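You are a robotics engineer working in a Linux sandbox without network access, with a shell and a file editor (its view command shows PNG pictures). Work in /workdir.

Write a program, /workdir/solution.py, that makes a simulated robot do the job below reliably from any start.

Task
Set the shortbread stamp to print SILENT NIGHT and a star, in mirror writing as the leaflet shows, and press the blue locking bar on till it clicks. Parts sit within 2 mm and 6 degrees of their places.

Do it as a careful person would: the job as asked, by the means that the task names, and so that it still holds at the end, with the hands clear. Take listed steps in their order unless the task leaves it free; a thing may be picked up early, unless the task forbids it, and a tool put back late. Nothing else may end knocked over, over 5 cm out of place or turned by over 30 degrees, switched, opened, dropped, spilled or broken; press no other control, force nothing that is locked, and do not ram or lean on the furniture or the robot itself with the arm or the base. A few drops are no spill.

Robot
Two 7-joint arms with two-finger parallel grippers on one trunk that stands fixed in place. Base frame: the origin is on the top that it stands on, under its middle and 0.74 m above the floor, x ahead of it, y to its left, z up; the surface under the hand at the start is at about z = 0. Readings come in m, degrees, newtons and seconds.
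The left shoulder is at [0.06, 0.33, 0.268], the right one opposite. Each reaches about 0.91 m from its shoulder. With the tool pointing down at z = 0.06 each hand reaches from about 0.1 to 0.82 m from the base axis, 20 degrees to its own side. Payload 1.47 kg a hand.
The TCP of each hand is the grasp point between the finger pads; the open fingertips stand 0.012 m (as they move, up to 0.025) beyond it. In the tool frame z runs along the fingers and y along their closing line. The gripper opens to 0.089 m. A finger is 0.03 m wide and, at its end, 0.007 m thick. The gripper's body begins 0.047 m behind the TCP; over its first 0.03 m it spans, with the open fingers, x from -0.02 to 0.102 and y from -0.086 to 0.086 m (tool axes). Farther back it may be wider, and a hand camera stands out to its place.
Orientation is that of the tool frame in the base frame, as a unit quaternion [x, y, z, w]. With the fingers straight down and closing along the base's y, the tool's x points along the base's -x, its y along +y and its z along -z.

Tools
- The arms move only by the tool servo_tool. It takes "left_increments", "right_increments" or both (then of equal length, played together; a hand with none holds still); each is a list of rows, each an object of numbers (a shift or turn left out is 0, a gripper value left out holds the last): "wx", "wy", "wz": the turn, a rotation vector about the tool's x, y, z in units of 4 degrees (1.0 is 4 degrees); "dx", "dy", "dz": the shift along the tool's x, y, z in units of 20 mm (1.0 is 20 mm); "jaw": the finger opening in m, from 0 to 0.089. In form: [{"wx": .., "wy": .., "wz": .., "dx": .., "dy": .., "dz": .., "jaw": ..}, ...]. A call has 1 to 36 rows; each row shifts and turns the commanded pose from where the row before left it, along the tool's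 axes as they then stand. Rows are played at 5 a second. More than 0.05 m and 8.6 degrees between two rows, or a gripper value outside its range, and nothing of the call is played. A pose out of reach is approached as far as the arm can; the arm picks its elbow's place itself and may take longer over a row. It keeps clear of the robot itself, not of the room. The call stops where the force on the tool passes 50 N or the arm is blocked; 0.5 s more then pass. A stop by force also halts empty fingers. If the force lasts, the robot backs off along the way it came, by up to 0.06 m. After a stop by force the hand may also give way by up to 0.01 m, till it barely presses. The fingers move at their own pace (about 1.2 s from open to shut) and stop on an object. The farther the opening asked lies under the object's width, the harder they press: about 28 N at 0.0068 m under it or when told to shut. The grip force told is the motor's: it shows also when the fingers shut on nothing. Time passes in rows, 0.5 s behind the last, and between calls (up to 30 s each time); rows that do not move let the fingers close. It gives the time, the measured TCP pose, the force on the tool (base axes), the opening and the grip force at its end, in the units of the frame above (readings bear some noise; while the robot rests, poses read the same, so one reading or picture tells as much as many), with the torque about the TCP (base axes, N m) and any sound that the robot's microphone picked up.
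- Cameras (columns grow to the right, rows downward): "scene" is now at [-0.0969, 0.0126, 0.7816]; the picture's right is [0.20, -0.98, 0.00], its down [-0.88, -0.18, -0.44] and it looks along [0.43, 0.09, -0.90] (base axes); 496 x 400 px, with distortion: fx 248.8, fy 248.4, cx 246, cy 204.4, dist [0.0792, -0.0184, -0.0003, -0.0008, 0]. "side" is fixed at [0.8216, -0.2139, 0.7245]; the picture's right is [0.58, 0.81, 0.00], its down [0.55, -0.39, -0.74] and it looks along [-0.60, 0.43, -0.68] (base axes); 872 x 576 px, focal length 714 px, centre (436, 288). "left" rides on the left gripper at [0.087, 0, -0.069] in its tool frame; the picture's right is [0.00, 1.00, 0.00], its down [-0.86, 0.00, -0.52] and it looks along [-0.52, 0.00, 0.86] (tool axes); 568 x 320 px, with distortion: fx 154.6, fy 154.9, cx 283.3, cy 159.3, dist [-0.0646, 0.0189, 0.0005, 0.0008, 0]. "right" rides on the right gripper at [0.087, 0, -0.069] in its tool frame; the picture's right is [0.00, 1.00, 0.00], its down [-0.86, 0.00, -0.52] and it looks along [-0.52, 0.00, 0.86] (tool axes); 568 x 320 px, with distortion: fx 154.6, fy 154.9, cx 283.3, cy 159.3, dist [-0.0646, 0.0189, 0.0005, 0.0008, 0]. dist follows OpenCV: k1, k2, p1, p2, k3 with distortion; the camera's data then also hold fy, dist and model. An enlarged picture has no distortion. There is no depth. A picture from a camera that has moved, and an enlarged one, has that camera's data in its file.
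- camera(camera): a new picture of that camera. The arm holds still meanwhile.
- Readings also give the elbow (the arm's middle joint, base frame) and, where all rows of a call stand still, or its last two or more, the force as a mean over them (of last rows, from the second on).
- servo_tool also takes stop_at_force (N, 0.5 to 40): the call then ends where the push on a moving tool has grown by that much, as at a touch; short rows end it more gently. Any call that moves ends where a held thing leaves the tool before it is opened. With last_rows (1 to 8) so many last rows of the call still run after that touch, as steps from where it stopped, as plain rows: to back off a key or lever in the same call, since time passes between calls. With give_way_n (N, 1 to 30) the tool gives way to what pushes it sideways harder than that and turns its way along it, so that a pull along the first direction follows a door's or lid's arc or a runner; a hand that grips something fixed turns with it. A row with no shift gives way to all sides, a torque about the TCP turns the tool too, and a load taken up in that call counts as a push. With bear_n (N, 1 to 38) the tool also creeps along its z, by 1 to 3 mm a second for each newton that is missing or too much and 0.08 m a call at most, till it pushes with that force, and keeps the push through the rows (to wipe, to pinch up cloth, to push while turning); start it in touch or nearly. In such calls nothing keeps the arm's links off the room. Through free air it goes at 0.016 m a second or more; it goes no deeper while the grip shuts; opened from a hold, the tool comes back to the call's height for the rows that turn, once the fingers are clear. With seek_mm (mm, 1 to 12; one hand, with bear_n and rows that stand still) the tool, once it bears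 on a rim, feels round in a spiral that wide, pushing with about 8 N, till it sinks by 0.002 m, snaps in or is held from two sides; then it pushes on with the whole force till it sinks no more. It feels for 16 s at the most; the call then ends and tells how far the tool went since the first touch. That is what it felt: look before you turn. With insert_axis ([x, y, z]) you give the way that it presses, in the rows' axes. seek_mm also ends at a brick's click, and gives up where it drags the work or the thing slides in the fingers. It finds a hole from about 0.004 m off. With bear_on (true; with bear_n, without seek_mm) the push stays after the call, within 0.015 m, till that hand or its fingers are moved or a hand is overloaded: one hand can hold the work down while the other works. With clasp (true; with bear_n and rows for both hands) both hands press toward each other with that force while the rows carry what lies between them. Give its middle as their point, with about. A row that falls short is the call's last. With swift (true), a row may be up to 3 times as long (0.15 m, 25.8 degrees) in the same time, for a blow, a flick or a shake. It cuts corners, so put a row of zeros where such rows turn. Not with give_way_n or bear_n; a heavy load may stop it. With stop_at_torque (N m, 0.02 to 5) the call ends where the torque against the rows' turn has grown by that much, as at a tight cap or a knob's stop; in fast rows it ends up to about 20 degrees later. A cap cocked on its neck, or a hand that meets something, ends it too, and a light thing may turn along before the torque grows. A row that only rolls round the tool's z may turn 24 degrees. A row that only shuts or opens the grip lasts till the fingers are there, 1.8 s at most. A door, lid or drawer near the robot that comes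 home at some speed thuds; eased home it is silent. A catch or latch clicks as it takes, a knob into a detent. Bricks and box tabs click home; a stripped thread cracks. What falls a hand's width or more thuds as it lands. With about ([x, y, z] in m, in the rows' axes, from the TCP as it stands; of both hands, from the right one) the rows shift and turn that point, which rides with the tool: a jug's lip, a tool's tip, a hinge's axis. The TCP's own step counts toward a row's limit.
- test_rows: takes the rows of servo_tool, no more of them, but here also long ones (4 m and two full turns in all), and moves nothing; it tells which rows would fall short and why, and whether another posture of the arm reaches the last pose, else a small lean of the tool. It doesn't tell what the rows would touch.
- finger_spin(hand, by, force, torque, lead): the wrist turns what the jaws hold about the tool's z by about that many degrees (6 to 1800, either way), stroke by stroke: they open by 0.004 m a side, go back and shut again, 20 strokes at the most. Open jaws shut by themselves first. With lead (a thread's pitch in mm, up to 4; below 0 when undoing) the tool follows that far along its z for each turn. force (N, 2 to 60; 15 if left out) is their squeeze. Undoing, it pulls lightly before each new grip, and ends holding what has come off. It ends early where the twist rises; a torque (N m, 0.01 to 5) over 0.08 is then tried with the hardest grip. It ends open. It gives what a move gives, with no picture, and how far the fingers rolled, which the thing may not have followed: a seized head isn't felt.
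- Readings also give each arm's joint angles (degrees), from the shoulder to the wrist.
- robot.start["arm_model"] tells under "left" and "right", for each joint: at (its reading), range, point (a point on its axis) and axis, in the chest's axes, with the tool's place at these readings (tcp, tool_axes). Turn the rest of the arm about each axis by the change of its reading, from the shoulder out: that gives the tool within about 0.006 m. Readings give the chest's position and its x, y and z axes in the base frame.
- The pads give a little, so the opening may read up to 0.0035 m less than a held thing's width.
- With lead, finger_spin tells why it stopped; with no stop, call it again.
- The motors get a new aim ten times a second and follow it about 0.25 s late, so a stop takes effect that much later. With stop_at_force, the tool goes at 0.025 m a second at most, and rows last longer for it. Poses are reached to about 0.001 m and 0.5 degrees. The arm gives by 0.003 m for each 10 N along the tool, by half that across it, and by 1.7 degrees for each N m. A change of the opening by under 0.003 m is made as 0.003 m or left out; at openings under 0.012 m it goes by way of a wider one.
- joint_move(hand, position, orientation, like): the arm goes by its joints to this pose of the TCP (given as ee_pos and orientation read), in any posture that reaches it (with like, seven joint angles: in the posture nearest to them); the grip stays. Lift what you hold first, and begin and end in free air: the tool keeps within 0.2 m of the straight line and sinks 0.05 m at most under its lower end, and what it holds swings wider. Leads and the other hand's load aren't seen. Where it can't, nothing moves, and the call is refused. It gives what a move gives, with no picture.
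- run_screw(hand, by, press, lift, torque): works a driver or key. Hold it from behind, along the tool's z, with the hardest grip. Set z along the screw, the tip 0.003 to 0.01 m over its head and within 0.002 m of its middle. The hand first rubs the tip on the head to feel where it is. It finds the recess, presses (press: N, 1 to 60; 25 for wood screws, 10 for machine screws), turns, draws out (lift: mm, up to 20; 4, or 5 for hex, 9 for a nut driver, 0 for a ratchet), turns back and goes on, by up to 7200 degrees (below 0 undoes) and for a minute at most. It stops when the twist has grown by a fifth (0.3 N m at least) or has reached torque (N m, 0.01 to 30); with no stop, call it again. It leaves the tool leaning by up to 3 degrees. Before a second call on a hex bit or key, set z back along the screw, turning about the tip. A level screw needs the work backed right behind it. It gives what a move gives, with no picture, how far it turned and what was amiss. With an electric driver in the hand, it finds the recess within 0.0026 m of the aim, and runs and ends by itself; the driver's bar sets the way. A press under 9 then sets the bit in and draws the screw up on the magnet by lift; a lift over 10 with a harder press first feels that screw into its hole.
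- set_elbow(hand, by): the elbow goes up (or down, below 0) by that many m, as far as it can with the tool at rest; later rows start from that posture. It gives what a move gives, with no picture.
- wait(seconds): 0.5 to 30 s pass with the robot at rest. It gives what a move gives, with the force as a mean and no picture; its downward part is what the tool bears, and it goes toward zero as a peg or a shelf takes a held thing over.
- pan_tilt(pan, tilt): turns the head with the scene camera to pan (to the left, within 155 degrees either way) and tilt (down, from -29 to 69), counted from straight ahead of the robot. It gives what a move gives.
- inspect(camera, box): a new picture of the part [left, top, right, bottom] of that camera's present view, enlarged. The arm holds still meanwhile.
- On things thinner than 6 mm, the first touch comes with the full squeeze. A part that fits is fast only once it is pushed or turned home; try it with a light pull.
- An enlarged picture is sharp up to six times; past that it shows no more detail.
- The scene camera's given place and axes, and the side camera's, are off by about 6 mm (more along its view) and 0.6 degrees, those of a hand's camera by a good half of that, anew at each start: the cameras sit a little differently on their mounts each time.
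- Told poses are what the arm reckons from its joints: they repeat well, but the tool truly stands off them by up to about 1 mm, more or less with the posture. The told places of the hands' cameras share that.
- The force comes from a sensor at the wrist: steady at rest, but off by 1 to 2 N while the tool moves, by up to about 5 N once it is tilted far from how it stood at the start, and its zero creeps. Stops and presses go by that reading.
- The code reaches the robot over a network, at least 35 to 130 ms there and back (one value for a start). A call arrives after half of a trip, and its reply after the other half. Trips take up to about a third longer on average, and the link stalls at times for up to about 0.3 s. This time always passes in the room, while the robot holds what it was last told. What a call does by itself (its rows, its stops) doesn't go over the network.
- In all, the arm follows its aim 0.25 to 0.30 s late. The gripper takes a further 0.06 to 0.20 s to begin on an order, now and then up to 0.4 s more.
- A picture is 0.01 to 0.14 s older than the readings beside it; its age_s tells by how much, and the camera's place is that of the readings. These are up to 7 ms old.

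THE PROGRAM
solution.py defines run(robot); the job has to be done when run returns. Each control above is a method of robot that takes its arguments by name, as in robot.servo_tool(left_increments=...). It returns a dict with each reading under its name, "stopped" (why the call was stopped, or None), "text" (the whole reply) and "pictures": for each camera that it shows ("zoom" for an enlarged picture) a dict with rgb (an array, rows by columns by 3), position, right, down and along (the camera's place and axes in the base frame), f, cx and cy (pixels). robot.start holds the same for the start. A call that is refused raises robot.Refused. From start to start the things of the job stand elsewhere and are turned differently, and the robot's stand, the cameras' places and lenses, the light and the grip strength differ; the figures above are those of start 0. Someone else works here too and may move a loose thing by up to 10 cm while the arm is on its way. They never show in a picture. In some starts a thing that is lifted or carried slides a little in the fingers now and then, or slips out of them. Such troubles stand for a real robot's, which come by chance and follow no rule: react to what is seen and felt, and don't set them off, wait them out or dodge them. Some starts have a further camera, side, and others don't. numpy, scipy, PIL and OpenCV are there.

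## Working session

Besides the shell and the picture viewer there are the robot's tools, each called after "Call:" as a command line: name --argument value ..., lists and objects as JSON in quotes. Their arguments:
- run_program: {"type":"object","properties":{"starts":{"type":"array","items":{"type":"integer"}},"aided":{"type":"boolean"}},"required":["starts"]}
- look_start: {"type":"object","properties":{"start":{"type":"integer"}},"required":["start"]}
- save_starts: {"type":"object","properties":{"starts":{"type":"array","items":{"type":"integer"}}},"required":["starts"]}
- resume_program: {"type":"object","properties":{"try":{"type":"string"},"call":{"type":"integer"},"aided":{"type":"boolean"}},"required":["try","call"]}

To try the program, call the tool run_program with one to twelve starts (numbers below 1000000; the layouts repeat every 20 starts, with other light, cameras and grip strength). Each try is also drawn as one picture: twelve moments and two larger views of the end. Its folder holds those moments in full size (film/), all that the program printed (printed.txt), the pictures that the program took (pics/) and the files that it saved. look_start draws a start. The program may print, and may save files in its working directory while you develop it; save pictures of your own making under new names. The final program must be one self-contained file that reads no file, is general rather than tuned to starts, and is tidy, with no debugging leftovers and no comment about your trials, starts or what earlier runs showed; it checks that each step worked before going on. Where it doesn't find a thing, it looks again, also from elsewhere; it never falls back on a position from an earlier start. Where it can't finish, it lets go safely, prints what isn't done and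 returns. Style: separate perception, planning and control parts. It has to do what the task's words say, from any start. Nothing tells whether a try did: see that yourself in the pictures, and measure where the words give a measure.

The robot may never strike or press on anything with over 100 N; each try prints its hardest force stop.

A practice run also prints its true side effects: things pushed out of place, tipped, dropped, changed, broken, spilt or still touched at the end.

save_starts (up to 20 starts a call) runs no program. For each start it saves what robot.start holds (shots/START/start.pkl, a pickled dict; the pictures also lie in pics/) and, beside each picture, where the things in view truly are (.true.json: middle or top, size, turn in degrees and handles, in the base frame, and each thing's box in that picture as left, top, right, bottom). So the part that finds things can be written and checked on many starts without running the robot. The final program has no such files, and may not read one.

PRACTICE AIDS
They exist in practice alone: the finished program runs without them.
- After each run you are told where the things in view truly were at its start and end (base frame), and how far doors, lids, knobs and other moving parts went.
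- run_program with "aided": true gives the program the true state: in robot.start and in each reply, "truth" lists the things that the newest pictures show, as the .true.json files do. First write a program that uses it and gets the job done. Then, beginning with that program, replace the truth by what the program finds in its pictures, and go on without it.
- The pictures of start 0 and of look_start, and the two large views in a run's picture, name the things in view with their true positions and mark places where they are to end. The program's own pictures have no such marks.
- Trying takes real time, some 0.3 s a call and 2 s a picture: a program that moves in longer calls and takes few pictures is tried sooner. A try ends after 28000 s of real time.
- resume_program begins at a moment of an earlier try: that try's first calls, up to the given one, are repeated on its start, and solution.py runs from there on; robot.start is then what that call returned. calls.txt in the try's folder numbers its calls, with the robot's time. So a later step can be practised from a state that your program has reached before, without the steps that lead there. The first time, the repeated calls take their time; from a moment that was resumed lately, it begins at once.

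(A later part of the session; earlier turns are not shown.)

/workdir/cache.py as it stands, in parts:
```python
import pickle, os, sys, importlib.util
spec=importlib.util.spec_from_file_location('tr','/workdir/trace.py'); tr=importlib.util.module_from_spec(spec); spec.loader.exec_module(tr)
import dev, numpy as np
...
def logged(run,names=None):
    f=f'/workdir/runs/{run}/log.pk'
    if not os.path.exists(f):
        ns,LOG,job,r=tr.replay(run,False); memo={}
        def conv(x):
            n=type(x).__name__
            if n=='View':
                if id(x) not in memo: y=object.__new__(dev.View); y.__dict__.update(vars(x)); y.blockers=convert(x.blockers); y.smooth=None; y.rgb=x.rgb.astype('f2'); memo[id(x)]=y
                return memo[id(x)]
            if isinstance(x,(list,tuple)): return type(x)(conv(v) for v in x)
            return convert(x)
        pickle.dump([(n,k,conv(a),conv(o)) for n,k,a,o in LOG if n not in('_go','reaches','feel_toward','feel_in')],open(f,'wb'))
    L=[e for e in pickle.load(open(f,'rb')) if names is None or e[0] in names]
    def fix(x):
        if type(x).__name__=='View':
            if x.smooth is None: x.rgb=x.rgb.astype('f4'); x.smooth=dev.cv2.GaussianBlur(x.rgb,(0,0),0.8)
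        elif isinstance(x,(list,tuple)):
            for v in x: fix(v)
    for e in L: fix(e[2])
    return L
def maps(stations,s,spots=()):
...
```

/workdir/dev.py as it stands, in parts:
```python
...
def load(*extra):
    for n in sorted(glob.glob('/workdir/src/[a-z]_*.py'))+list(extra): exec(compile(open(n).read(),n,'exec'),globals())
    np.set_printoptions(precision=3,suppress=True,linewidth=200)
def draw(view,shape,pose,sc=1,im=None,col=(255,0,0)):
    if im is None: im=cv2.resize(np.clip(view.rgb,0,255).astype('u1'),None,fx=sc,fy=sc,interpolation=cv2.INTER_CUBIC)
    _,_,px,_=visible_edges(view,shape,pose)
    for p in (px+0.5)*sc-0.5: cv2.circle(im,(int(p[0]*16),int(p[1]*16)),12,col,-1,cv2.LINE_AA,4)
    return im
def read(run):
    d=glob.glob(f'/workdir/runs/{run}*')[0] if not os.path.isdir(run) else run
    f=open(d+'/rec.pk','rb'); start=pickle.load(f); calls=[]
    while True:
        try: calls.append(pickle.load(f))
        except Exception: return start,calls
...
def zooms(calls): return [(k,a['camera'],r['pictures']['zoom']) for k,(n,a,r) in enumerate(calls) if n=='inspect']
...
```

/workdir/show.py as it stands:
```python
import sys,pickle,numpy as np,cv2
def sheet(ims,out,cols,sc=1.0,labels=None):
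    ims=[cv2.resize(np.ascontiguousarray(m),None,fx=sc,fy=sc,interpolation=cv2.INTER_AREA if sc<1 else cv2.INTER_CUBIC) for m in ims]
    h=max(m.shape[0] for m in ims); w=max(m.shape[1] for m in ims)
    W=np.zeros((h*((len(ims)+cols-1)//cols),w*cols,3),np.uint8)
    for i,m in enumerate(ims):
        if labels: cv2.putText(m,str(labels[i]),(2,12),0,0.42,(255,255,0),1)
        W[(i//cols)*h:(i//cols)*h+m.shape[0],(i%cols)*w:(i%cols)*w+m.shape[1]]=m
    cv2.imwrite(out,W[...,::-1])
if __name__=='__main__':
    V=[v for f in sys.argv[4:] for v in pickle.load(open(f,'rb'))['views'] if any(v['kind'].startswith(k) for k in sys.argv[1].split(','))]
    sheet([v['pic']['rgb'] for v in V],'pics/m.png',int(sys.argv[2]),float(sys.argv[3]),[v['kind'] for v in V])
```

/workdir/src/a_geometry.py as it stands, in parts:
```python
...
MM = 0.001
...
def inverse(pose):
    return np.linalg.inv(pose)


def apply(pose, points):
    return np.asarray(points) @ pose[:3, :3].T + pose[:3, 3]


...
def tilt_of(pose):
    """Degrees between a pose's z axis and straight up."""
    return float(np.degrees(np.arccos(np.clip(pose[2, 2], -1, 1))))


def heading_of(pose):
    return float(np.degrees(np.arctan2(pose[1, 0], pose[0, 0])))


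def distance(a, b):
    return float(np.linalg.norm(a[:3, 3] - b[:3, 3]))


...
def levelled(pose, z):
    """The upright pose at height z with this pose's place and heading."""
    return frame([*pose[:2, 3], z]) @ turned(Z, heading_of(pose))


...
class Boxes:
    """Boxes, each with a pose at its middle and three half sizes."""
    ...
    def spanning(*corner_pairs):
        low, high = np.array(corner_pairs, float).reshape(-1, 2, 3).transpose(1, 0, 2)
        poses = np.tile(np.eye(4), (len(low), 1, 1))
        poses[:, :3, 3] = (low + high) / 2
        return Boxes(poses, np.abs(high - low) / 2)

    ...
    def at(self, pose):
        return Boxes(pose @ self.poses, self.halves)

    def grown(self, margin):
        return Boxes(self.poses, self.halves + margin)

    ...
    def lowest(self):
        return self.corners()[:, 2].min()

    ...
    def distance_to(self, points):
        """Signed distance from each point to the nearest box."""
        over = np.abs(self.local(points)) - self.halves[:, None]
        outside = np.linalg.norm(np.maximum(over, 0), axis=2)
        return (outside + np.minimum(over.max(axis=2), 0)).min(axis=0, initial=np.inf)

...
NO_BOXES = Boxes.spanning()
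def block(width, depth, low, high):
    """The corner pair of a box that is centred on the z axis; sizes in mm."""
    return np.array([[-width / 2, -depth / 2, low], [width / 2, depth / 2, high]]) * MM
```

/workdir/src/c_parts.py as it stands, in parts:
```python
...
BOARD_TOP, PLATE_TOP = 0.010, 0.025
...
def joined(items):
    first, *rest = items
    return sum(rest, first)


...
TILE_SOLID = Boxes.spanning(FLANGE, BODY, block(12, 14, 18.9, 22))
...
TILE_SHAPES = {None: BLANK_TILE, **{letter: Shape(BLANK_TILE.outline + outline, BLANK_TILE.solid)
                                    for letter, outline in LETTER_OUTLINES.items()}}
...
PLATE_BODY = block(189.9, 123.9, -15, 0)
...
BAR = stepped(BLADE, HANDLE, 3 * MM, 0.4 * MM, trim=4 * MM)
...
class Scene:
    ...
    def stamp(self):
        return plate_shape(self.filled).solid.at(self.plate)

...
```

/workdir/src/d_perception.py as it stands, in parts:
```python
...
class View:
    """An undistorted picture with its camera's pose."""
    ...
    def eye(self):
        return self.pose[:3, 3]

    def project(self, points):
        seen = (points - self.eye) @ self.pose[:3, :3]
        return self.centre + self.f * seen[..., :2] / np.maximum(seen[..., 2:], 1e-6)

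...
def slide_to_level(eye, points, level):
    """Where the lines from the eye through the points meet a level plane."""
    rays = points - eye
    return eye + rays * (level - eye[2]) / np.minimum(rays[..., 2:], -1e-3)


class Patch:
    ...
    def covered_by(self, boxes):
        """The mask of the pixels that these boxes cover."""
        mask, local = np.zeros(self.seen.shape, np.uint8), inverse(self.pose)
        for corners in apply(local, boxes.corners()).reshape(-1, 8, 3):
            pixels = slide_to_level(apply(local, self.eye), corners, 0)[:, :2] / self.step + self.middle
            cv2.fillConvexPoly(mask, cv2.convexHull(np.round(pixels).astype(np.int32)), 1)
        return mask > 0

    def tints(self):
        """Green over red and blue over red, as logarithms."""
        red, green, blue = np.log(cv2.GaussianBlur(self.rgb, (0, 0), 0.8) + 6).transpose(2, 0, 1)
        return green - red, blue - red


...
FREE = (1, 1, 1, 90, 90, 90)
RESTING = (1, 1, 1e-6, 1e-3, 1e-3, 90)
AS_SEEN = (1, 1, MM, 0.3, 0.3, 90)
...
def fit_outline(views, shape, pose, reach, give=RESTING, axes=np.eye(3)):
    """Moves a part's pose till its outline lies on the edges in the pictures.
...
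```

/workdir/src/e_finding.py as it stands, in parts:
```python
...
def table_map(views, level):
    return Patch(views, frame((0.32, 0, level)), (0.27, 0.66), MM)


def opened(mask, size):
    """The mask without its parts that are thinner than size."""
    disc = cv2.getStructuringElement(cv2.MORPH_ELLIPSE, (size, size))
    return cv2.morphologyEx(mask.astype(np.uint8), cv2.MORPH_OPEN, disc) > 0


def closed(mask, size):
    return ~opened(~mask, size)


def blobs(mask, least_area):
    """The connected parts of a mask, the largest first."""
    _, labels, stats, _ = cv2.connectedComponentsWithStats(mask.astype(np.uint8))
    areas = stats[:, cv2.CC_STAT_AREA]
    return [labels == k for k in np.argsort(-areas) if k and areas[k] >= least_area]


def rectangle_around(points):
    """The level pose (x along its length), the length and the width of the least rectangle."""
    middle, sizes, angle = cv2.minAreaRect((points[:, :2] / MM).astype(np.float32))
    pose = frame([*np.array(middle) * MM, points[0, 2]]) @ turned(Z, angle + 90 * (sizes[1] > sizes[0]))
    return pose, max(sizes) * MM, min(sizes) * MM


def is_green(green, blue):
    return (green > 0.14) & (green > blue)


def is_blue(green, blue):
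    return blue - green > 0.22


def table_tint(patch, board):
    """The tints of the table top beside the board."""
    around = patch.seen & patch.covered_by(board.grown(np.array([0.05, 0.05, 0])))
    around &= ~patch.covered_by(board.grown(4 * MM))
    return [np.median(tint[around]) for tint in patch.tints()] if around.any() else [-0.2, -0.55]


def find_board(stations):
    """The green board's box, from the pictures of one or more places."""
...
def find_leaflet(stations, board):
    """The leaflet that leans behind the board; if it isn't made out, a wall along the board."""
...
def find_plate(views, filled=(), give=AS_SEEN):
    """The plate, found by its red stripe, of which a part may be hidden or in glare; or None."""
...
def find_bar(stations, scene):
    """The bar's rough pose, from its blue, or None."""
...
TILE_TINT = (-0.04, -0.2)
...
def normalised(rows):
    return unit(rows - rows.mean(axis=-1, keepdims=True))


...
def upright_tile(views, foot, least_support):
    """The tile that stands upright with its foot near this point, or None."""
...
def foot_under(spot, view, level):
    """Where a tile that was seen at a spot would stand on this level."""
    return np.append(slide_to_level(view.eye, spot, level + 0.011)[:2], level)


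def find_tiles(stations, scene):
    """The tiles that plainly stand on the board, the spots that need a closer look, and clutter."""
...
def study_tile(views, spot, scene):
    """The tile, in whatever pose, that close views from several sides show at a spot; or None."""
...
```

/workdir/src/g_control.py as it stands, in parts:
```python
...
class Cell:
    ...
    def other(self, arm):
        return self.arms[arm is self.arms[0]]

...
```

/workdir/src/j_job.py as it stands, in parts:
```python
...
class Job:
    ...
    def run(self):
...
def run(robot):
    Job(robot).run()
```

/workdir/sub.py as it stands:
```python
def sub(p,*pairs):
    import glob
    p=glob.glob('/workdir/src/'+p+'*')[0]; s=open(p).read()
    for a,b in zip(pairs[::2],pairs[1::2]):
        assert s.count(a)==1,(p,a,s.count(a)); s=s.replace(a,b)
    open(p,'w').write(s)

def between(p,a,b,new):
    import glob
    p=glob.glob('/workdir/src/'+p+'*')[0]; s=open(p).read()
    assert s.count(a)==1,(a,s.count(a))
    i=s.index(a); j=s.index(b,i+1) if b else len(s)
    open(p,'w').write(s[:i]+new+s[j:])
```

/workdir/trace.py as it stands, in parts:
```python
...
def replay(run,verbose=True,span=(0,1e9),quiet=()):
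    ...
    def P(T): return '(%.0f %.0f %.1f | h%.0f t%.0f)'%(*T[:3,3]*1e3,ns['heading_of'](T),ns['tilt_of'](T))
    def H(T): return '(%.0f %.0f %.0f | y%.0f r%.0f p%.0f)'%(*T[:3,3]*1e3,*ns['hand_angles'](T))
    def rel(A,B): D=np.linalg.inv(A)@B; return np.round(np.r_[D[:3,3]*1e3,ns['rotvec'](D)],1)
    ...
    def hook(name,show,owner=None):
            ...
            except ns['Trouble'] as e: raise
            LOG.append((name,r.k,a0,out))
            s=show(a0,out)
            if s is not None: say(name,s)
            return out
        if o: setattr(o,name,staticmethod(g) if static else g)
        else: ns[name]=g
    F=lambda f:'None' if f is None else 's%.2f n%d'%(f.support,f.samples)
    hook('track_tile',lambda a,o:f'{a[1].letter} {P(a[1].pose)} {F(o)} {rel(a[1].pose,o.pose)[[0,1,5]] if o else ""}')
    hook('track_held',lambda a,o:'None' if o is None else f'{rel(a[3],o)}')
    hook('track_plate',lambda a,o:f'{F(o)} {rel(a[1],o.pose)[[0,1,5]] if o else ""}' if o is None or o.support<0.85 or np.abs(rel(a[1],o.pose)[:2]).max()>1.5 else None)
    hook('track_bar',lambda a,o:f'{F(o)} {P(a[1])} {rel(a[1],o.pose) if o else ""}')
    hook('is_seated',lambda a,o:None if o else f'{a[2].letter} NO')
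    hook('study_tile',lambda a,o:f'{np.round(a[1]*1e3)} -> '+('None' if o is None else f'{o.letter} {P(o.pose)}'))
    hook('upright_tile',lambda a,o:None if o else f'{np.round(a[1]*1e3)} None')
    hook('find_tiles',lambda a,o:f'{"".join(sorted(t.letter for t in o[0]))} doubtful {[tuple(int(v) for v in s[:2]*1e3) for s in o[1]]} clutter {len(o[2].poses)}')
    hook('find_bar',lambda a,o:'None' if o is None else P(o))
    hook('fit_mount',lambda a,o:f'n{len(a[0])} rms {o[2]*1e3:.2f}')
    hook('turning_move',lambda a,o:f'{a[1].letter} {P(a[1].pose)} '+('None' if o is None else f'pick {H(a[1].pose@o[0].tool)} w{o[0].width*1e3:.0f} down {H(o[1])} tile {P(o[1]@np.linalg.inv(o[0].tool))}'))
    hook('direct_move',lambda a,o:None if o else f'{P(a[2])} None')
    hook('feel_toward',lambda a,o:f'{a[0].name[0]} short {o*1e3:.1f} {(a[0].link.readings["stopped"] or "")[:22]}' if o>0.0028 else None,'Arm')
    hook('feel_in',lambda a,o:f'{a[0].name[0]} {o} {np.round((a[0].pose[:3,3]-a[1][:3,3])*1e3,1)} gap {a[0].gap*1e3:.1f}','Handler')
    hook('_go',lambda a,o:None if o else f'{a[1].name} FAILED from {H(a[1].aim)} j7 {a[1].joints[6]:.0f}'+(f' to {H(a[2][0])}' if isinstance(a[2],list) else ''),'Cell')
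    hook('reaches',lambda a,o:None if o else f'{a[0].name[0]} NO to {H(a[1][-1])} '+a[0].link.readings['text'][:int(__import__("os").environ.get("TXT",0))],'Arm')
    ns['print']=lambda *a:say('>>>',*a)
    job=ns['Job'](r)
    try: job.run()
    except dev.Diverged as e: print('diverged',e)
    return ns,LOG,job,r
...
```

```bash
cd /workdir; ls shots | tr '\n' ' '; ls shots/9 shots/9/pics; python3 - <<'E'
import json,glob
print(json.dumps(json.load(open(glob.glob('/workdir/shots/9/pics/*scene.true.json')[0])))[:500])
E
python3 - <<'E'
import re
s=open('/workdir/trace.py').read()
s=s.replace("""hook('track_tile',lambda a,o:f'{a[1].letter} {P(a[1].pose)} {F(o)} {rel(a[1].pose,o.pose)[[0,1,5]] if o else ""}')""","""hook('track_tile',lambda a,o:f'{a[1].letter} {P(a[1].pose)} {"None" if o is None else rel(a[1].pose,o)[[0,1,5]]}')""")
s=s.replace("""hook('upright_tile',lambda a,o:None if o else f'{np.round(a[1]*1e3)} None')""","""hook('upright_tile',lambda a,o:None)""")
s=s.replace("NO to {H(a[1][-1])}","NO to {H(a[1])}")
s=s.replace("    ns['print']=","""    hook('swing_to',lambda a,o:(None if np.abs(a[0].joints-a[2]).max()<15 else f'{a[0].name[0]} other posture {np.round(a[0].joints-a[2])}') if o else f'{a[0].name[0]} REFUSED from {H(a[0].aim)} to {H(a[1])}','Arm')
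    ns['print']=""")
s=s.replace("    try: job.run()\n","    try: ns.get('_plain_run',ns['run'])(r)\n").replace("    job=ns['Job'](r)\n","    job=None\n").replace("not in('_go'","not in('swing_to','_go'")
open('/workdir/trace.py','w').write(s)
s=open('/workdir/cache.py').read().replace("not in('_go'","not in('swing_to','_go'")
s+='''
def truth(start):
    import json,glob
    T={}
    for f in glob.glob(f'/workdir/shots/{start%20}/pics/*.true.json'):
        j=json.load(open(f))
        for t in (j if isinstance(j,list) else j['things']):
            p=t.get('middle') or t.get('top')
            if 'tile' in t['name']: T[(t['name'],round(p[0],2),round(p[1],2))]=(t['name'].replace('letter ','').replace(' tile','').replace('star','*').upper(),np.array(p))
    return list(T.values())
'''
open('/workdir/cache.py','w').write(s)
E
for s in 9 17; do python3 trace.py 013_start$s; done
```

```text
0 1 10 11 12 13 14 15 16 17 18 19 2 3 4 5 6 7 8 9 shots/9:
pics
start.pkl

shots/9/pics:
000_left.json
000_left.png
000_left.true.json
000_right.json
000_right.png
000_right.true.json
000_scene.json
000_scene.png
000_scene.true.json
000_side.json
000_side.png
000_side.true.json
{"time_s": 0.0, "things": [{"name": "stamp plate", "centre": [0.222, -0.072, 0.024], "size": [0.19, 0.124, 0.027], "yaw": -159.0, "tilt": 0, "foot_top_z": [0.01, 0.037], "box": [216, 201, 267, 255]}, {"name": "letter s tile", "centre": [0.279, -0.39, 0.021], "size": [0.022, 0.024, 0.022], "yaw": 134.0, "tilt": 0, "foot_top_z": [0.01, 0.032]}, {"name": "letter i tile", "centre": [0.255, 0.088, 0.021], "size": [0.022, 0.024, 0.022], "yaw": 49.0, "tilt": 0, "foot_top_z": [0.01, 0.032], "box": [197,
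  8   16s track_plate s0.75 n899 [0.1 0.  0. ]
 16   29s fit_mount n4 rms 0.11
 33   54s fit_mount n4 rms 0.06
 40   60s find_bar (400 -51 14.1 | h89 t4)
 40   60s find_tiles EGHIJNOTTY doubtful [(142, 133), (440, -269), (153, 184), (279, -387), (482, -172), (196, -420)] clutter 5
 40   60s >>> TIOJGEYNTH 60.2
 24   50s fit_mount n4 rms 0.22
 40   73s fit_mount n4 rms 0.24
 47   80s find_bar (400 -2 13.0 | h90 t2)
 47   80s find_tiles *HIIJLNOSTTY doubtful [(433, -156), (463, 144), (288, -345), (489, -95), (58, 399), (58, -399)] clutter 6
 47   80s >>> LOJTSTYIIH*N 80.4
```

```bash
cd /workdir; sed -i "s/p=t.get('middle') or t.get('top')/p=t['centre']/" cache.py; cat > t_spots.py <<'E'
import dev,sys; dev.load(); from dev import *
from cache import logged,maps,truth
ims=[]
for run in sys.argv[2:]:
    st=int(run.split('start')[1]); T=truth(st)
    n,k,(stations,scene),o=logged(run,['find_tiles'])[0]
    scene.board=find_board(stations); scene.leaflet=find_leaflet(stations,scene.board); scene.bar=find_bar(stations,scene)
    t0=time.time(); tiles,doubt,scene.clutter=find_tiles(stations,scene); s=f'{st}: {time.time()-t0:.1f}s n{len(T)}'
    for l,p in T:
        m=[t for t in tiles if np.linalg.norm((t.middle-p)[:2])<0.004]
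        d=min([np.linalg.norm((q-p)[:2]) for q in doubt],default=1)
        if m and m[0].letter!=l: s+=f' WRONG {l}->{m[0].letter}'
        if not m: s+=f' {l}{"^" if p[2]>0.0205 else "_"}'+(f'{d*1e3:.0f}' if d<0.016 else f' MISSED{(p*1e3).round()}')
    for t in tiles:
        if min(np.linalg.norm((t.middle-p)[:2]) for l,p in T)>0.004: s+=f' extra {t.letter}{(t.middle*1e3).round()}'
    for q in doubt:
        if min(np.linalg.norm((q-p)[:2]) for l,p in T)>0.016: s+=f' false{(q[:2]*1e3).round()}'
    print(s,'clutter',len(scene.clutter.poses),'bar',(scene.bar[:3,3]*1e3).round())
    if sys.argv[1]=='1':
        a,b=maps(stations,scene,doubt); mid=660-int(scene.board.poses[0,1,3]*1e3)
        if stations[0][0].eye[1]<stations[1][0].eye[1]: a,b=b,a
        ims.append(np.hstack([a[:,:mid],b[:,mid:]])[:,max(mid-500,0):mid+500])
if ims: sheet(ims,'pics/m.png',2 if len(ims)>2 else 1,0.8 if len(ims)>2 else 1)
E
python3 t_spots.py 1 013_start9 013_start17 013_start0 013_start14
```

```text
9: 3.1s n12 S^2 L_6 N^2 I_4 *_8 extra O[ 272. -190.   20.] extra J[ 333. -190.   20.] extra Y[ 272. -306.   20.] false[ 483. -172.] clutter 5 bar [400. -51.  14.]
17: 3.9s n13 E_7 N^1 G^3 extra O[ 271. -142.   20.] extra Y[ 271. -258.   20.] false[489. -96.] false[ 58. 399.] false[  58. -399.] clutter 6 bar [400.  -1.  13.]
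0: 4.0s n13 S_4 N_8 I^3 extra O[271.   9.  20.] extra Y[ 272. -106.   20.] clutter 5 bar [401. 150.  17.]
14: 2.9s n13 S_6 L^0 N^6 N^5 extra O[273. -88.  20.] extra Y[ 272. -204.   20.] clutter 4 bar [401.  51.  18.]
```

View /workdir/pics/m.png

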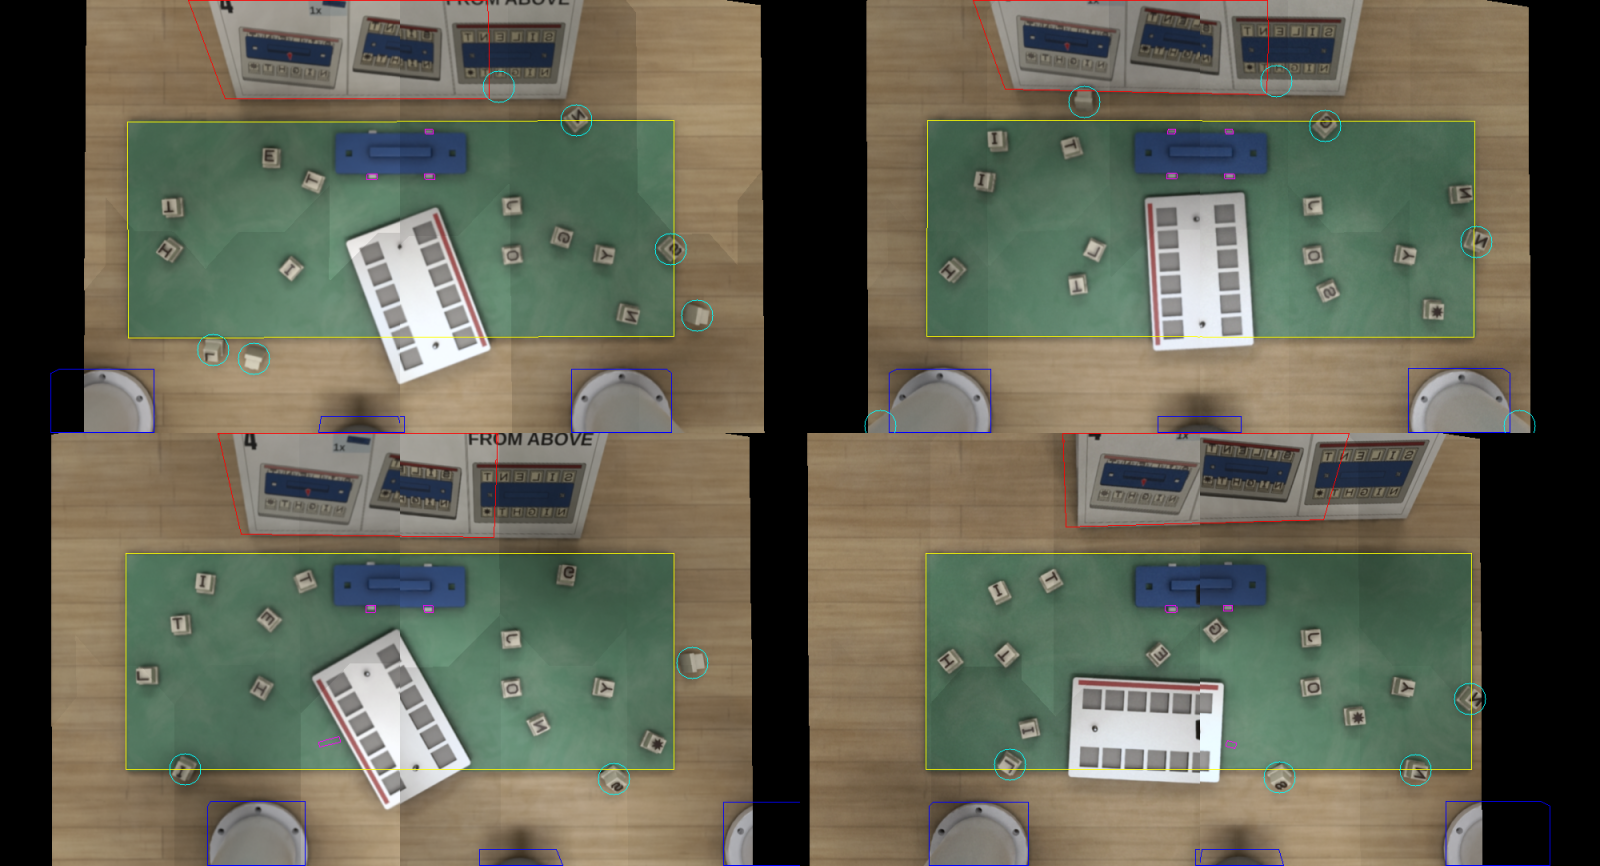

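```bash
cd /workdir; cat > t.py <<'E'
import dev,sys; dev.load(); from dev import *
from cache import logged
ims=[]
for run in ('013_start9','013_start14'):
    n,k,(stations,scene),o=logged(run,['find_tiles'])[0]; board=scene.board
    for views in stations:
        patch = table_map(views, 0)
        wood = table_tint(patch, board); print(wood)
        paper = patch.seen & (patch.tints()[1] > 0.55 * wood[1]) & ~patch.covered_by(board.grown(3 * MM))
        im=np.clip(patch.rgb*patch.seen[...,None],0,255).astype('u1'); im[paper,0]=255; im[opened(closed(paper,5),35),2]=255
        ims.append(im.transpose(1,0,2)[::-1,::-1][:300,200:1100])
sheet(ims,'pics/m.png',2,0.8)
E
python3 t.py
```

```text
[np.float32(-0.13871026), np.float32(-0.38459134)]
[np.float32(-0.1426239), np.float32(-0.38688397)]
[np.float32(-0.14552546), np.float32(-0.38710022)]
[np.float32(-0.14729118), np.float32(-0.39106417)]
```

View /workdir/pics/m.png

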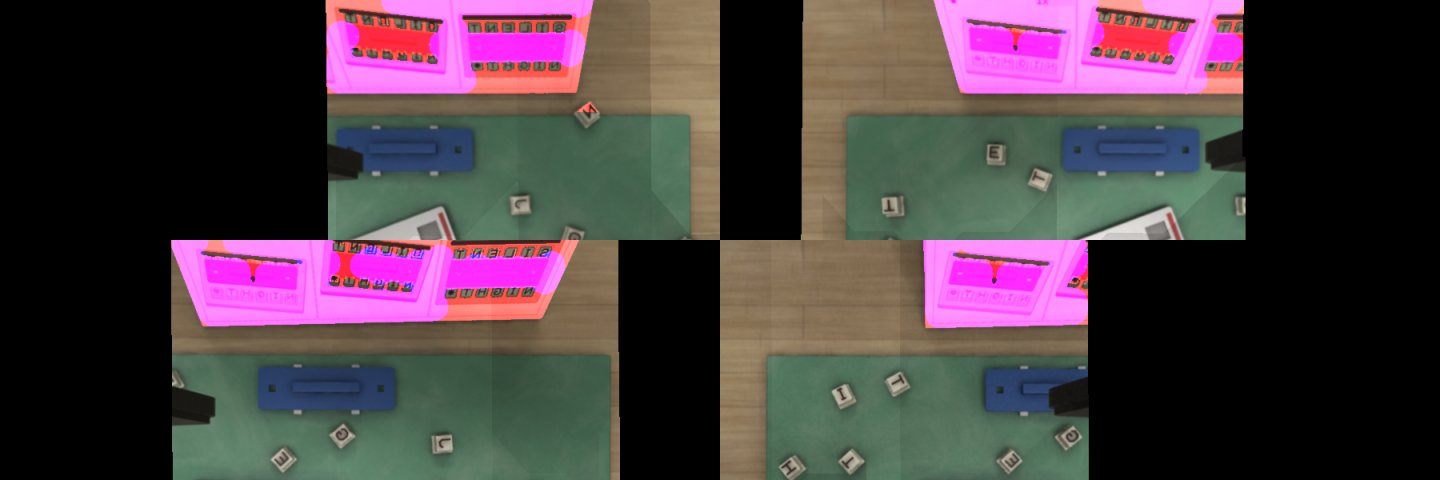

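```bash
cd /workdir; cat > t2.py <<'E'
from sub import sub,between
sub('e_','opened(closed(paper, 5), 35)','opened(closed(paper, 21), 35)')
between('e_','def tile_spots(','def normalised(','''def tile_coloured(patch, scene):
    """The mask of what has a tile's colour on the board, on the plate or on the table nearby."""
    green, blue = patch.tints()
    wood = table_tint(patch, scene.board)
    toward_tile = np.subtract(TILE_TINT, wood)
    likeness = ((green - wood[0]) * toward_tile[0] + (blue - wood[1]) * toward_tile[1]) / (toward_tile @ toward_tile)
    on_board = patch.covered_by(scene.board.grown(np.array([-3 * MM, -3 * MM, 0])))
    mask = (on_board | (likeness > 0.45)) & ~is_green(green, blue) & ~is_blue(green, blue)
    on_plate = patch.covered_by(Boxes.spanning(PLATE_BODY).at(scene.plate).grown(1.5 * MM))
    mask[on_plate] = ((blue < 0.5 * TILE_TINT[1]) & (green > -0.3))[on_plate]
    return mask & patch.seen & patch.covered_by(scene.board.grown(np.array([0.13, 0.13, 0]))), on_board & ~on_plate


def tile_spots(views, scene):
    """Places in this half of the table where a tile may lie, and boxes round lesser things on the board."""
    def in_this_half(blob):
        inward = np.sign(views[0].pose[1, 1])
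        return inward * (patch.points[blob][:, 1].mean() - scene.board.poses[0, 1, 3]) < 0.015

    patch = table_map(views, BOARD_TOP + 0.012)
    mask, on_board = tile_coloured(patch, scene)
    seated = [TILE_SOLID.at(scene.plate @ slot.seat) for slot in scene.filled]
    mask &= ~patch.covered_by(scene.leaflet + joined([views[0].blockers, *seated]).grown(2 * MM))
    spots, boxes = [], [NO_BOXES]
    for blob in filter(in_this_half, blobs(opened(closed(mask, 5), 11), 130)):
        points = patch.points[blob]
        pose, length, width = rectangle_around(points)
        if length < 0.09 and (width > 0.016 or length < 0.035):
            order = np.argsort(apply(inverse(pose), points)[:, 0])
            spots += [points[part].mean(axis=0) for part in np.array_split(order, 1 + len(points) // 950)]
            mask &= opened(~blob, 1) & ~grown(blob, 9)
    for blob in filter(in_this_half, blobs(opened(mask & on_board, 5), 40)):
        pose, length, width = rectangle_around(slide_to_level(patch.eye, patch.points[blob], BOARD_TOP + 0.006))
        boxes.append(Boxes.spanning(block(length / MM, width / MM, -6, 2)).at(pose))
    return spots, joined(boxes)


''')
sub('e_','mask &= opened(~blob, 1) & ~grown(blob, 9)','mask &= cv2.dilate(blob.astype(np.uint8), np.ones((9, 9))) == 0')
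between('e_','def find_tiles(','EDGE_DIRECTIONS, SKETCH','''def find_tiles(stations, scene):
    """The tiles that plainly stand on the board, the spots that need a closer look, and clutter."""
    spots, clutter = zip(*(tile_spots(views, scene) for views in stations))
    inner = scene.board.grown(np.array([-0.012, -0.012, 0.05]))
    others = joined([scene.stamp()] + ([] if scene.bar is None else [BAR.solid.at(scene.bar)]))
    tiles, doubtful = [], []
    for views, found in zip(stations, spots):
        for spot in found:
            if inner.distance_to(spot[None])[0] < 0 and others.distance_to(spot[None])[0] > 0.014:
                tile = upright_tile(views, foot_under(spot, views[0], BOARD_TOP), 0.6)
                if tile and not is_near(tile.middle, [other.middle for other in tiles], 0.015):
                    tiles.append(tile)
    for spot in sum(spots, []):
        if not is_near(spot, [tile.middle for tile in tiles], 0.018) and not is_near(spot, doubtful, 0.015):
            doubtful.append(spot)
    return tiles, doubtful, joined(clutter)


''')
sub('a_','def angle_between(','''def is_near(point, others, reach):
    return any(np.linalg.norm(point - other) < reach for other in others)


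def angle_between(''')
sub('b_','''*[block(124, 124, 0, 15) + (0.06, y, 0) for y in (-0.33, 0.33)])''','''*[block(width, width, 0, height) + (0.06, y, 0)
                              for y in (-0.33, 0.33) for width, height in ((124, 15), (100, 200))])''')
sub('h_','''        if tile is None:
            scene.clutter += Boxes.spanning(block(24, 24, -12, 12) + spot)
        elif all(distance(tile.pose, other.pose) > 0.012 for other in scene.tiles):
            scene.tiles.append(tile)
''','''        known = [other.middle for other in scene.tiles]
        if tile and not is_near(tile.middle, known, 0.015):
            scene.tiles.append(tile)
        elif not is_near(spot, known, 0.022):
            scene.clutter += Boxes.spanning(block(24, 24, -12, 12) + spot)
''')
sub('f_','if all(np.linalg.norm(spot - other) > 0.035 for other in chosen):','if not is_near(spot, chosen, 0.035):')
E
python3 t2.py; sed -i 's/^    n,k,(stations,scene),o=logged(run,\[.find_tiles.\])\[0\]/&\n    if len(stations[0][0].blockers.poses)==9:\n        for V in stations: V[0].blockers+=ROBOT_FEET/' t_spots.py; python3 t_spots.py 0 013_start9 013_start17 013_start0 013_start14; python3 trace.py 013_start17 | head -3;  python3 - <<'E'
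import dev; dev.load(); from dev import *
s,c=read('013_start17')
for k,(n,a,r) in enumerate(c[:25]): print(k,n,a.get('hand',a.get('camera','')),np.round(a['position'],2) if 'position' in a else '',r if isinstance(r,str) else r.get('time_s'),end=' | ')
E
```

```text
9: 2.5s n12 S^2 L_6 N^2 I_4 *_8 extra Y[ 272. -306.   20.] extra O[ 272. -190.   20.] extra J[ 333. -190.   20.] clutter 3 bar [400. -51.  14.]
17: 2.8s n13 E_8 N^1 G^3 extra Y[ 271. -258.   20.] extra O[ 271. -142.   20.] clutter 3 bar [400.  -1.  13.]
0: 2.9s n13 S_4 N_8 I^3 extra Y[ 272. -106.   20.] extra O[271.   9.  20.] clutter 2 bar [401. 150.  17.]
14: 3.0s n13 S_6 L^0 N^6 N^5 extra Y[ 272. -204.   20.] extra O[273. -88.  20.] clutter 2 bar [401.  51.  18.]
 24   50s fit_mount n4 rms 0.22
 40   73s fit_mount n4 rms 0.24
 47   80s find_bar (400 -2 13.0 | h90 t2)
0 joint_move right [ 0.28 -0.53  0.25] 4.5 | 1 servo_tool   6.4 | 2 joint_move left [0.28 0.53 0.25] 11.1 | 3 servo_tool   13.0 | 4 joint_move right [ 0.31 -0.12  0.16] 15.5 | 5 joint_move right [0.3  0.1  0.43] 18.5 | 6 inspect right  None | 7 inspect right  None | 8 joint_move right [ 0.31 -0.12  0.16] 22.1 | 9 joint_move right [ 0.28 -0.53  0.25] 24.5 | 10 joint_move left [0.31 0.12 0.16] 27.0 | 11 joint_move left [ 0.3  -0.1   0.43] 30.1 | 12 inspect left  None | 13 inspect left  None | 14 joint_move left [0.31 0.12 0.16] 34.3 | 15 joint_move left [0.28 0.53 0.25] 36.7 | 16 joint_move right [0.25 0.03 0.19] 39.6 | 17 inspect right  None | 18 joint_move right [0.17 0.01 0.17] 42.0 | 19 inspect right  None | 20 joint_move right [ 0.25 -0.    0.19] 46.0 | 21 inspect right  None | 22 joint_move right [0.32 0.01 0.18] 49.8 | 23 inspect right  None | 24 joint_move right [ 0.3  -0.04  0.43] 57.0 | 
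```

```bash
cd /workdir; cat > t.py <<'E'
import dev,sys; dev.load(); from dev import *
ims=[]
for run in ('013_start17','013_start9','013_start0','013_start14'):
    s,c=read(run); Zs=zooms(c); V=[View(p) for k,n,p in Zs[:2]]
    for give in (RESTING,(1,1,4e-3,.6,.6,90)):
        f=find_plate(V,(),give); print(run,f and (round(f.support,2),f.samples,f.pose[:3,3],heading_of(f.pose)))
    P=table_map(V,PLATE_TOP); im=np.clip(P.rgb*P.seen[...,None],0,255).astype('u1'); im[P.seen&(P.tints()[0]<-0.5),1]=255
    ims.append(im.transpose(1,0,2)[::-1,::-1][100:500,350:950])
sheet(ims,'pics/m.png',2,0.8)
E
python3 t.py
```

```text
013_start17 None
013_start17 None
013_start9 (0.75, 899, array([ 0.22 , -0.066,  0.025]), -159.94356439279852)
013_start9 (0.98, 900, array([ 0.22 , -0.068,  0.019]), -159.91177117573704)
013_start0 (0.88, 594, array([0.233, 0.16 , 0.025]), 29.220892644877235)
013_start0 (0.93, 594, array([0.233, 0.161, 0.021]), 29.15722399490983)
013_start14 (0.94, 594, array([0.219, 0.116, 0.025]), -93.04990298162625)
013_start14 (0.97, 594, array([0.218, 0.117, 0.022]), -93.04247196370693)
```

View /workdir/pics/m.png

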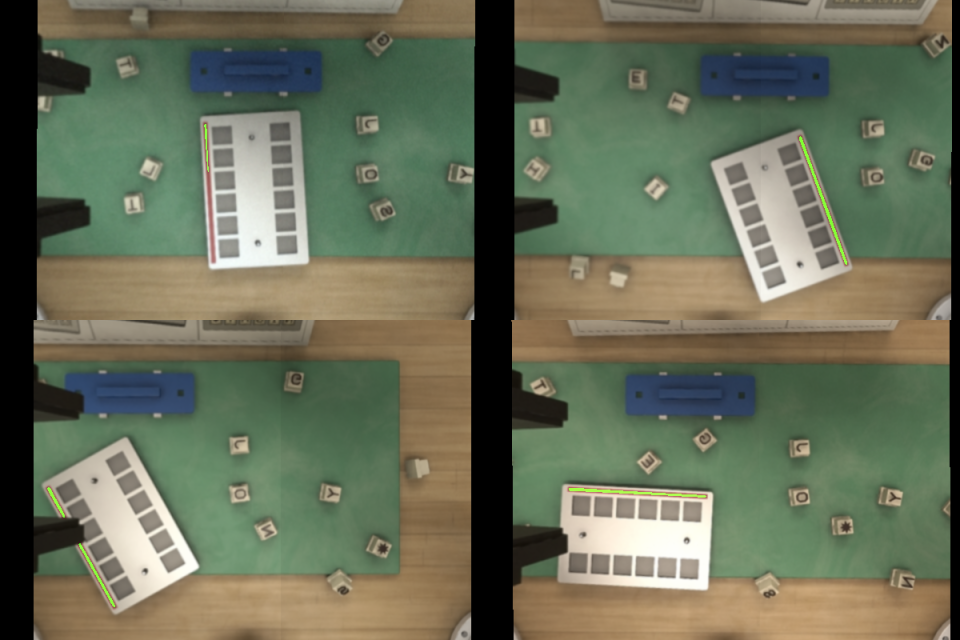

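```bash
cd /workdir; cat > t2.py <<'E'
from sub import sub,between
sub('e_','''    for blob in blobs(closed(patch.seen & (patch.tints()[0] < -0.5), 5), 150):
''','''    green = patch.tints()[0]
    redder = cv2.morphologyEx(green, cv2.MORPH_BLACKHAT, np.ones((15, 15)))
    for blob in blobs(closed(patch.seen & (redder > 0.22) & (green < -0.25), 5), 150):
''','def find_plate(views, filled=(), give=AS_SEEN):','def find_plate(views, filled, give=AS_SEEN):')
sub('d_','NEARLY_KNOWN =','ROUGHLY_LEVEL = (1, 1, 4 * MM, 0.6, 0.6, 90)\nNEARLY_KNOWN =')
sub('h_','''2.8), self.scene.filled, RESTING)
                if fit:
                    self.scene.plate = fit.pose''','''2.8), self.scene.filled, ROUGHLY_LEVEL)
                if fit:
                    self.scene.plate = levelled(fit.pose, PLATE_TOP)''')
E
python3 t2.py; cat > t.py <<'E'
import dev,sys; dev.load(); from dev import *
for run in ('013_start17','013_start9','013_start0','013_start14','011_start5'):
    s,c=read(run); Zs=zooms(c); V=[View(p) for k,n,p in Zs[:2]]
    t=time.time(); f=find_plate(V,(),ROUGHLY_LEVEL); print(run,'%.1f'%(time.time()-t),f and (round(f.support,2),f.samples,f.pose[:3,3],heading_of(f.pose)),end=' ')
    for k,n,p in Zs[2:7]:
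        f=find_plate([View(p)],(),FREE); print(f and round(f.support,2),end=' ')
    print()
E
python3 t.py
```

```text
013_start17 1.5 (0.98, 841, array([ 0.253, -0.007,  0.03 ]), 3.4560024221513004) 0.98 0.98 0.97 0.97 0.97 
013_start9 1.4 (0.98, 900, array([ 0.22 , -0.068,  0.019]), -159.91153139475668) 0.98 0.98 0.97 0.98 None 
013_start0 1.7 (0.93, 594, array([0.233, 0.161, 0.021]), 29.155838610650964) 0.98 0.98 0.98 0.99 None 
013_start14 1.8 (0.97, 594, array([0.218, 0.117, 0.022]), -93.04271540099941) 0.98 0.98 0.98 0.98 None 
011_start5 1.5 (0.98, 1004, array([0.263, 0.005, 0.026]), -90.06099234641616) 0.98 0.98 0.98 0.97 0.98 
```

```bash
cd /workdir; cat > t_study.py <<'E'
import dev,sys; dev.load(); from dev import *
from cache import logged
ims=[]; labs=[]
for run in sys.argv[2:]:
    for n,k,(V,spot,scene),o in logged(run,['study_tile']):
        t=time.time(); tile=study_tile(V,spot,scene)
        f=tile and fit_outline(V,TILE_SHAPES[tile.letter],tile.pose,MM,(1e-6,)*3+(1e-3,)*3)
        print(run,k,len(V),(spot*1e3).round(),'%.1fs'%(time.time()-t),tile and (tile.letter,(tile.middle*1e3).round(),round(tilt_of(tile.pose)),'low %.1f'%(TILE_SOLID.at(tile.pose).lowest()*1e3),round(f.support,2),f.samples))
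        for v in V:
            im=draw(v,TILE_SHAPES[tile.letter],tile.pose) if tile else np.clip(v.rgb,0,255).astype('u1')
            c=v.project(spot).astype(int); im=np.pad(im,((90,90),(90,90),(0,0))); ims.append(im[c[1]:c[1]+180,c[0]:c[0]+180]); labs.append(k)
if sys.argv[1]=='1': sheet(ims,'pics/m.png',8,1,labs)
E
python3 t_study.py 1 011_start9 011_start5 011_start12
```

```text
011_start9 59 2 [529. 233.  22.] 1.0s None
011_start9 66 2 [157. 185.  22.] 1.6s ('L', array([150., 186.,  14.]), 28, 'low -0.2', 0.59, 554)
011_start9 72 2 [147. 134.  22.] 1.4s (None, array([139., 135.,  10.]), 99, 'low -1.7', 0.55, 443)
011_start9 81 2 [ 164. -162.   22.] 1.7s (None, array([ 174., -158.,   26.]), 118, 'low 10.5', 0.36, 382)
011_start9 87 2 [ 482. -200.   22.] 1.4s (None, array([ 483., -193.,   18.]), 82, 'low 0.9', 0.45, 380)
011_start9 93 2 [ 486. -232.   22.] 1.2s (None, array([ 489., -236.,   12.]), 90, 'low -1.0', 0.43, 377)
011_start9 105 2 [ 479. -415.   22.] 0.7s None
011_start9 111 2 [ 199. -420.   22.] 0.9s None
011_start9 171 2 [530. 197.  22.] 0.7s None
011_start9 177 2 [157. 185.  22.] 1.6s ('L', array([150., 186.,   9.]), 29, 'low -6.1', 0.61, 587)
011_start9 183 2 [147. 134.  22.] 1.6s (None, array([139., 137.,  12.]), 99, 'low 0.8', 0.52, 449)
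011_start9 192 2 [ 543. -275.   22.] 1.1s None
011_start9 198 2 [ 564. -287.   22.] 0.8s None
011_start9 204 2 [ 478. -333.   22.] 0.7s None
011_start9 213 2 [ 199. -418.   22.] 1.4s None
011_start9 244 2 [531. 255.  22.] 0.6s None
011_start9 250 2 [156. 186.  22.] 1.5s ('L', array([150., 187.,  11.]), 28, 'low -3.5', 0.67, 586)
011_start9 256 2 [145. 134.  22.] 1.3s (None, array([139., 135.,  10.]), 101, 'low -1.3', 0.58, 417)
011_start9 264 2 [ 506. -219.   22.] 0.8s None
011_start9 273 2 [ 477. -395.   22.] 0.8s None
011_start9 280 2 [ 198. -420.   22.] 1.3s None
011_start9 312 2 [156. 185.  22.] 1.7s ('L', array([149., 186.,  14.]), 28, 'low -0.5', 0.58, 604)
011_start9 318 2 [146. 134.  22.] 1.4s (None, array([139., 137.,  12.]), 102, 'low -0.1', 0.52, 401)
011_start9 327 2 [ 507. -136.   22.] 1.5s None
011_start9 334 2 [ 558. -155.   22.] 1.6s (None, array([ 564., -167.,   19.]), 86, 'low 2.4', 0.51, 452)
011_start9 340 2 [ 510. -157.   22.] 1.0s None
011_start9 346 2 [ 504. -205.   22.] 0.9s None
011_start9 352 2 [ 476. -335.   22.] 1.1s None
011_start9 374 2 [ 199. -418.   22.] 1.5s None
011_start9 405 2 [156. 187.  22.] 1.9s ('L', array([149., 187.,   8.]), 26, 'low -6.2', 0.59, 579)
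011_start9 411 2 [145. 135.  22.] 1.7s (None, array([139., 136.,  11.]), 100, 'low -2.0', 0.57, 416)
011_start9 420 2 [ 164. -162.   22.] 1.4s None
011_start9 441 2 [ 199. -419.   22.] 1.6s None
011_start5 59 2 [163. 223.  22.] 1.3s ('H', array([156., 224.,  16.]), 30, 'low -1.1', 0.77, 650)
011_start5 65 2 [159. 182.  22.] 1.1s ('L', array([150., 183.,  15.]), 29, 'low -0.1', 0.81, 603)
011_start5 71 2 [484. 362.  22.] 0.9s None
011_start5 77 2 [401.  45.  22.] 1.5s None
011_start5 85 2 [ 347. -161.   22.] 1.5s None
011_start5 94 2 [ 475. -346.   22.] 1.4s None
011_start5 223 2 [ 475. -402.   22.] 0.8s None
011_start5 229 2 [402.  45.  22.] 1.5s None
011_start5 240 2 [158. 182.  22.] 1.6s ('L', array([150., 183.,  13.]), 30, 'low -2.0', 0.75, 603)
011_start5 254 2 [163. 224.  22.] 1.5s ('H', array([156., 223.,  16.]), 29, 'low -0.3', 0.79, 656)
011_start5 260 2 [565. 244.  22.] 0.7s None
011_start5 266 2 [485. 423.  22.] 0.7s None
011_start5 426 2 [401.  44.  22.] 1.2s None
011_start5 442 2 [162. 221.  22.] 1.1s ('H', array([156., 223.,  16.]), 29, 'low -0.9', 0.79, 650)
011_start5 448 2 [543. 245.  22.] 0.7s None
011_start5 545 2 [488. 361.  22.] 0.8s None
011_start5 551 2 [402.  45.  22.] 1.3s (None, array([390.,  42.,  20.]), 96, 'low 9.3', 0.36, 333)
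011_start5 559 2 [ 478. -343.   22.] 1.0s None
011_start12 62 2 [490. 361.  22.] 0.8s None
011_start12 73 2 [ 487. -337.   22.] 0.7s None
011_start12 180 2 [488. 420.  22.] 0.8s None
011_start12 191 2 [ 487. -398.   22.] 0.7s None
```

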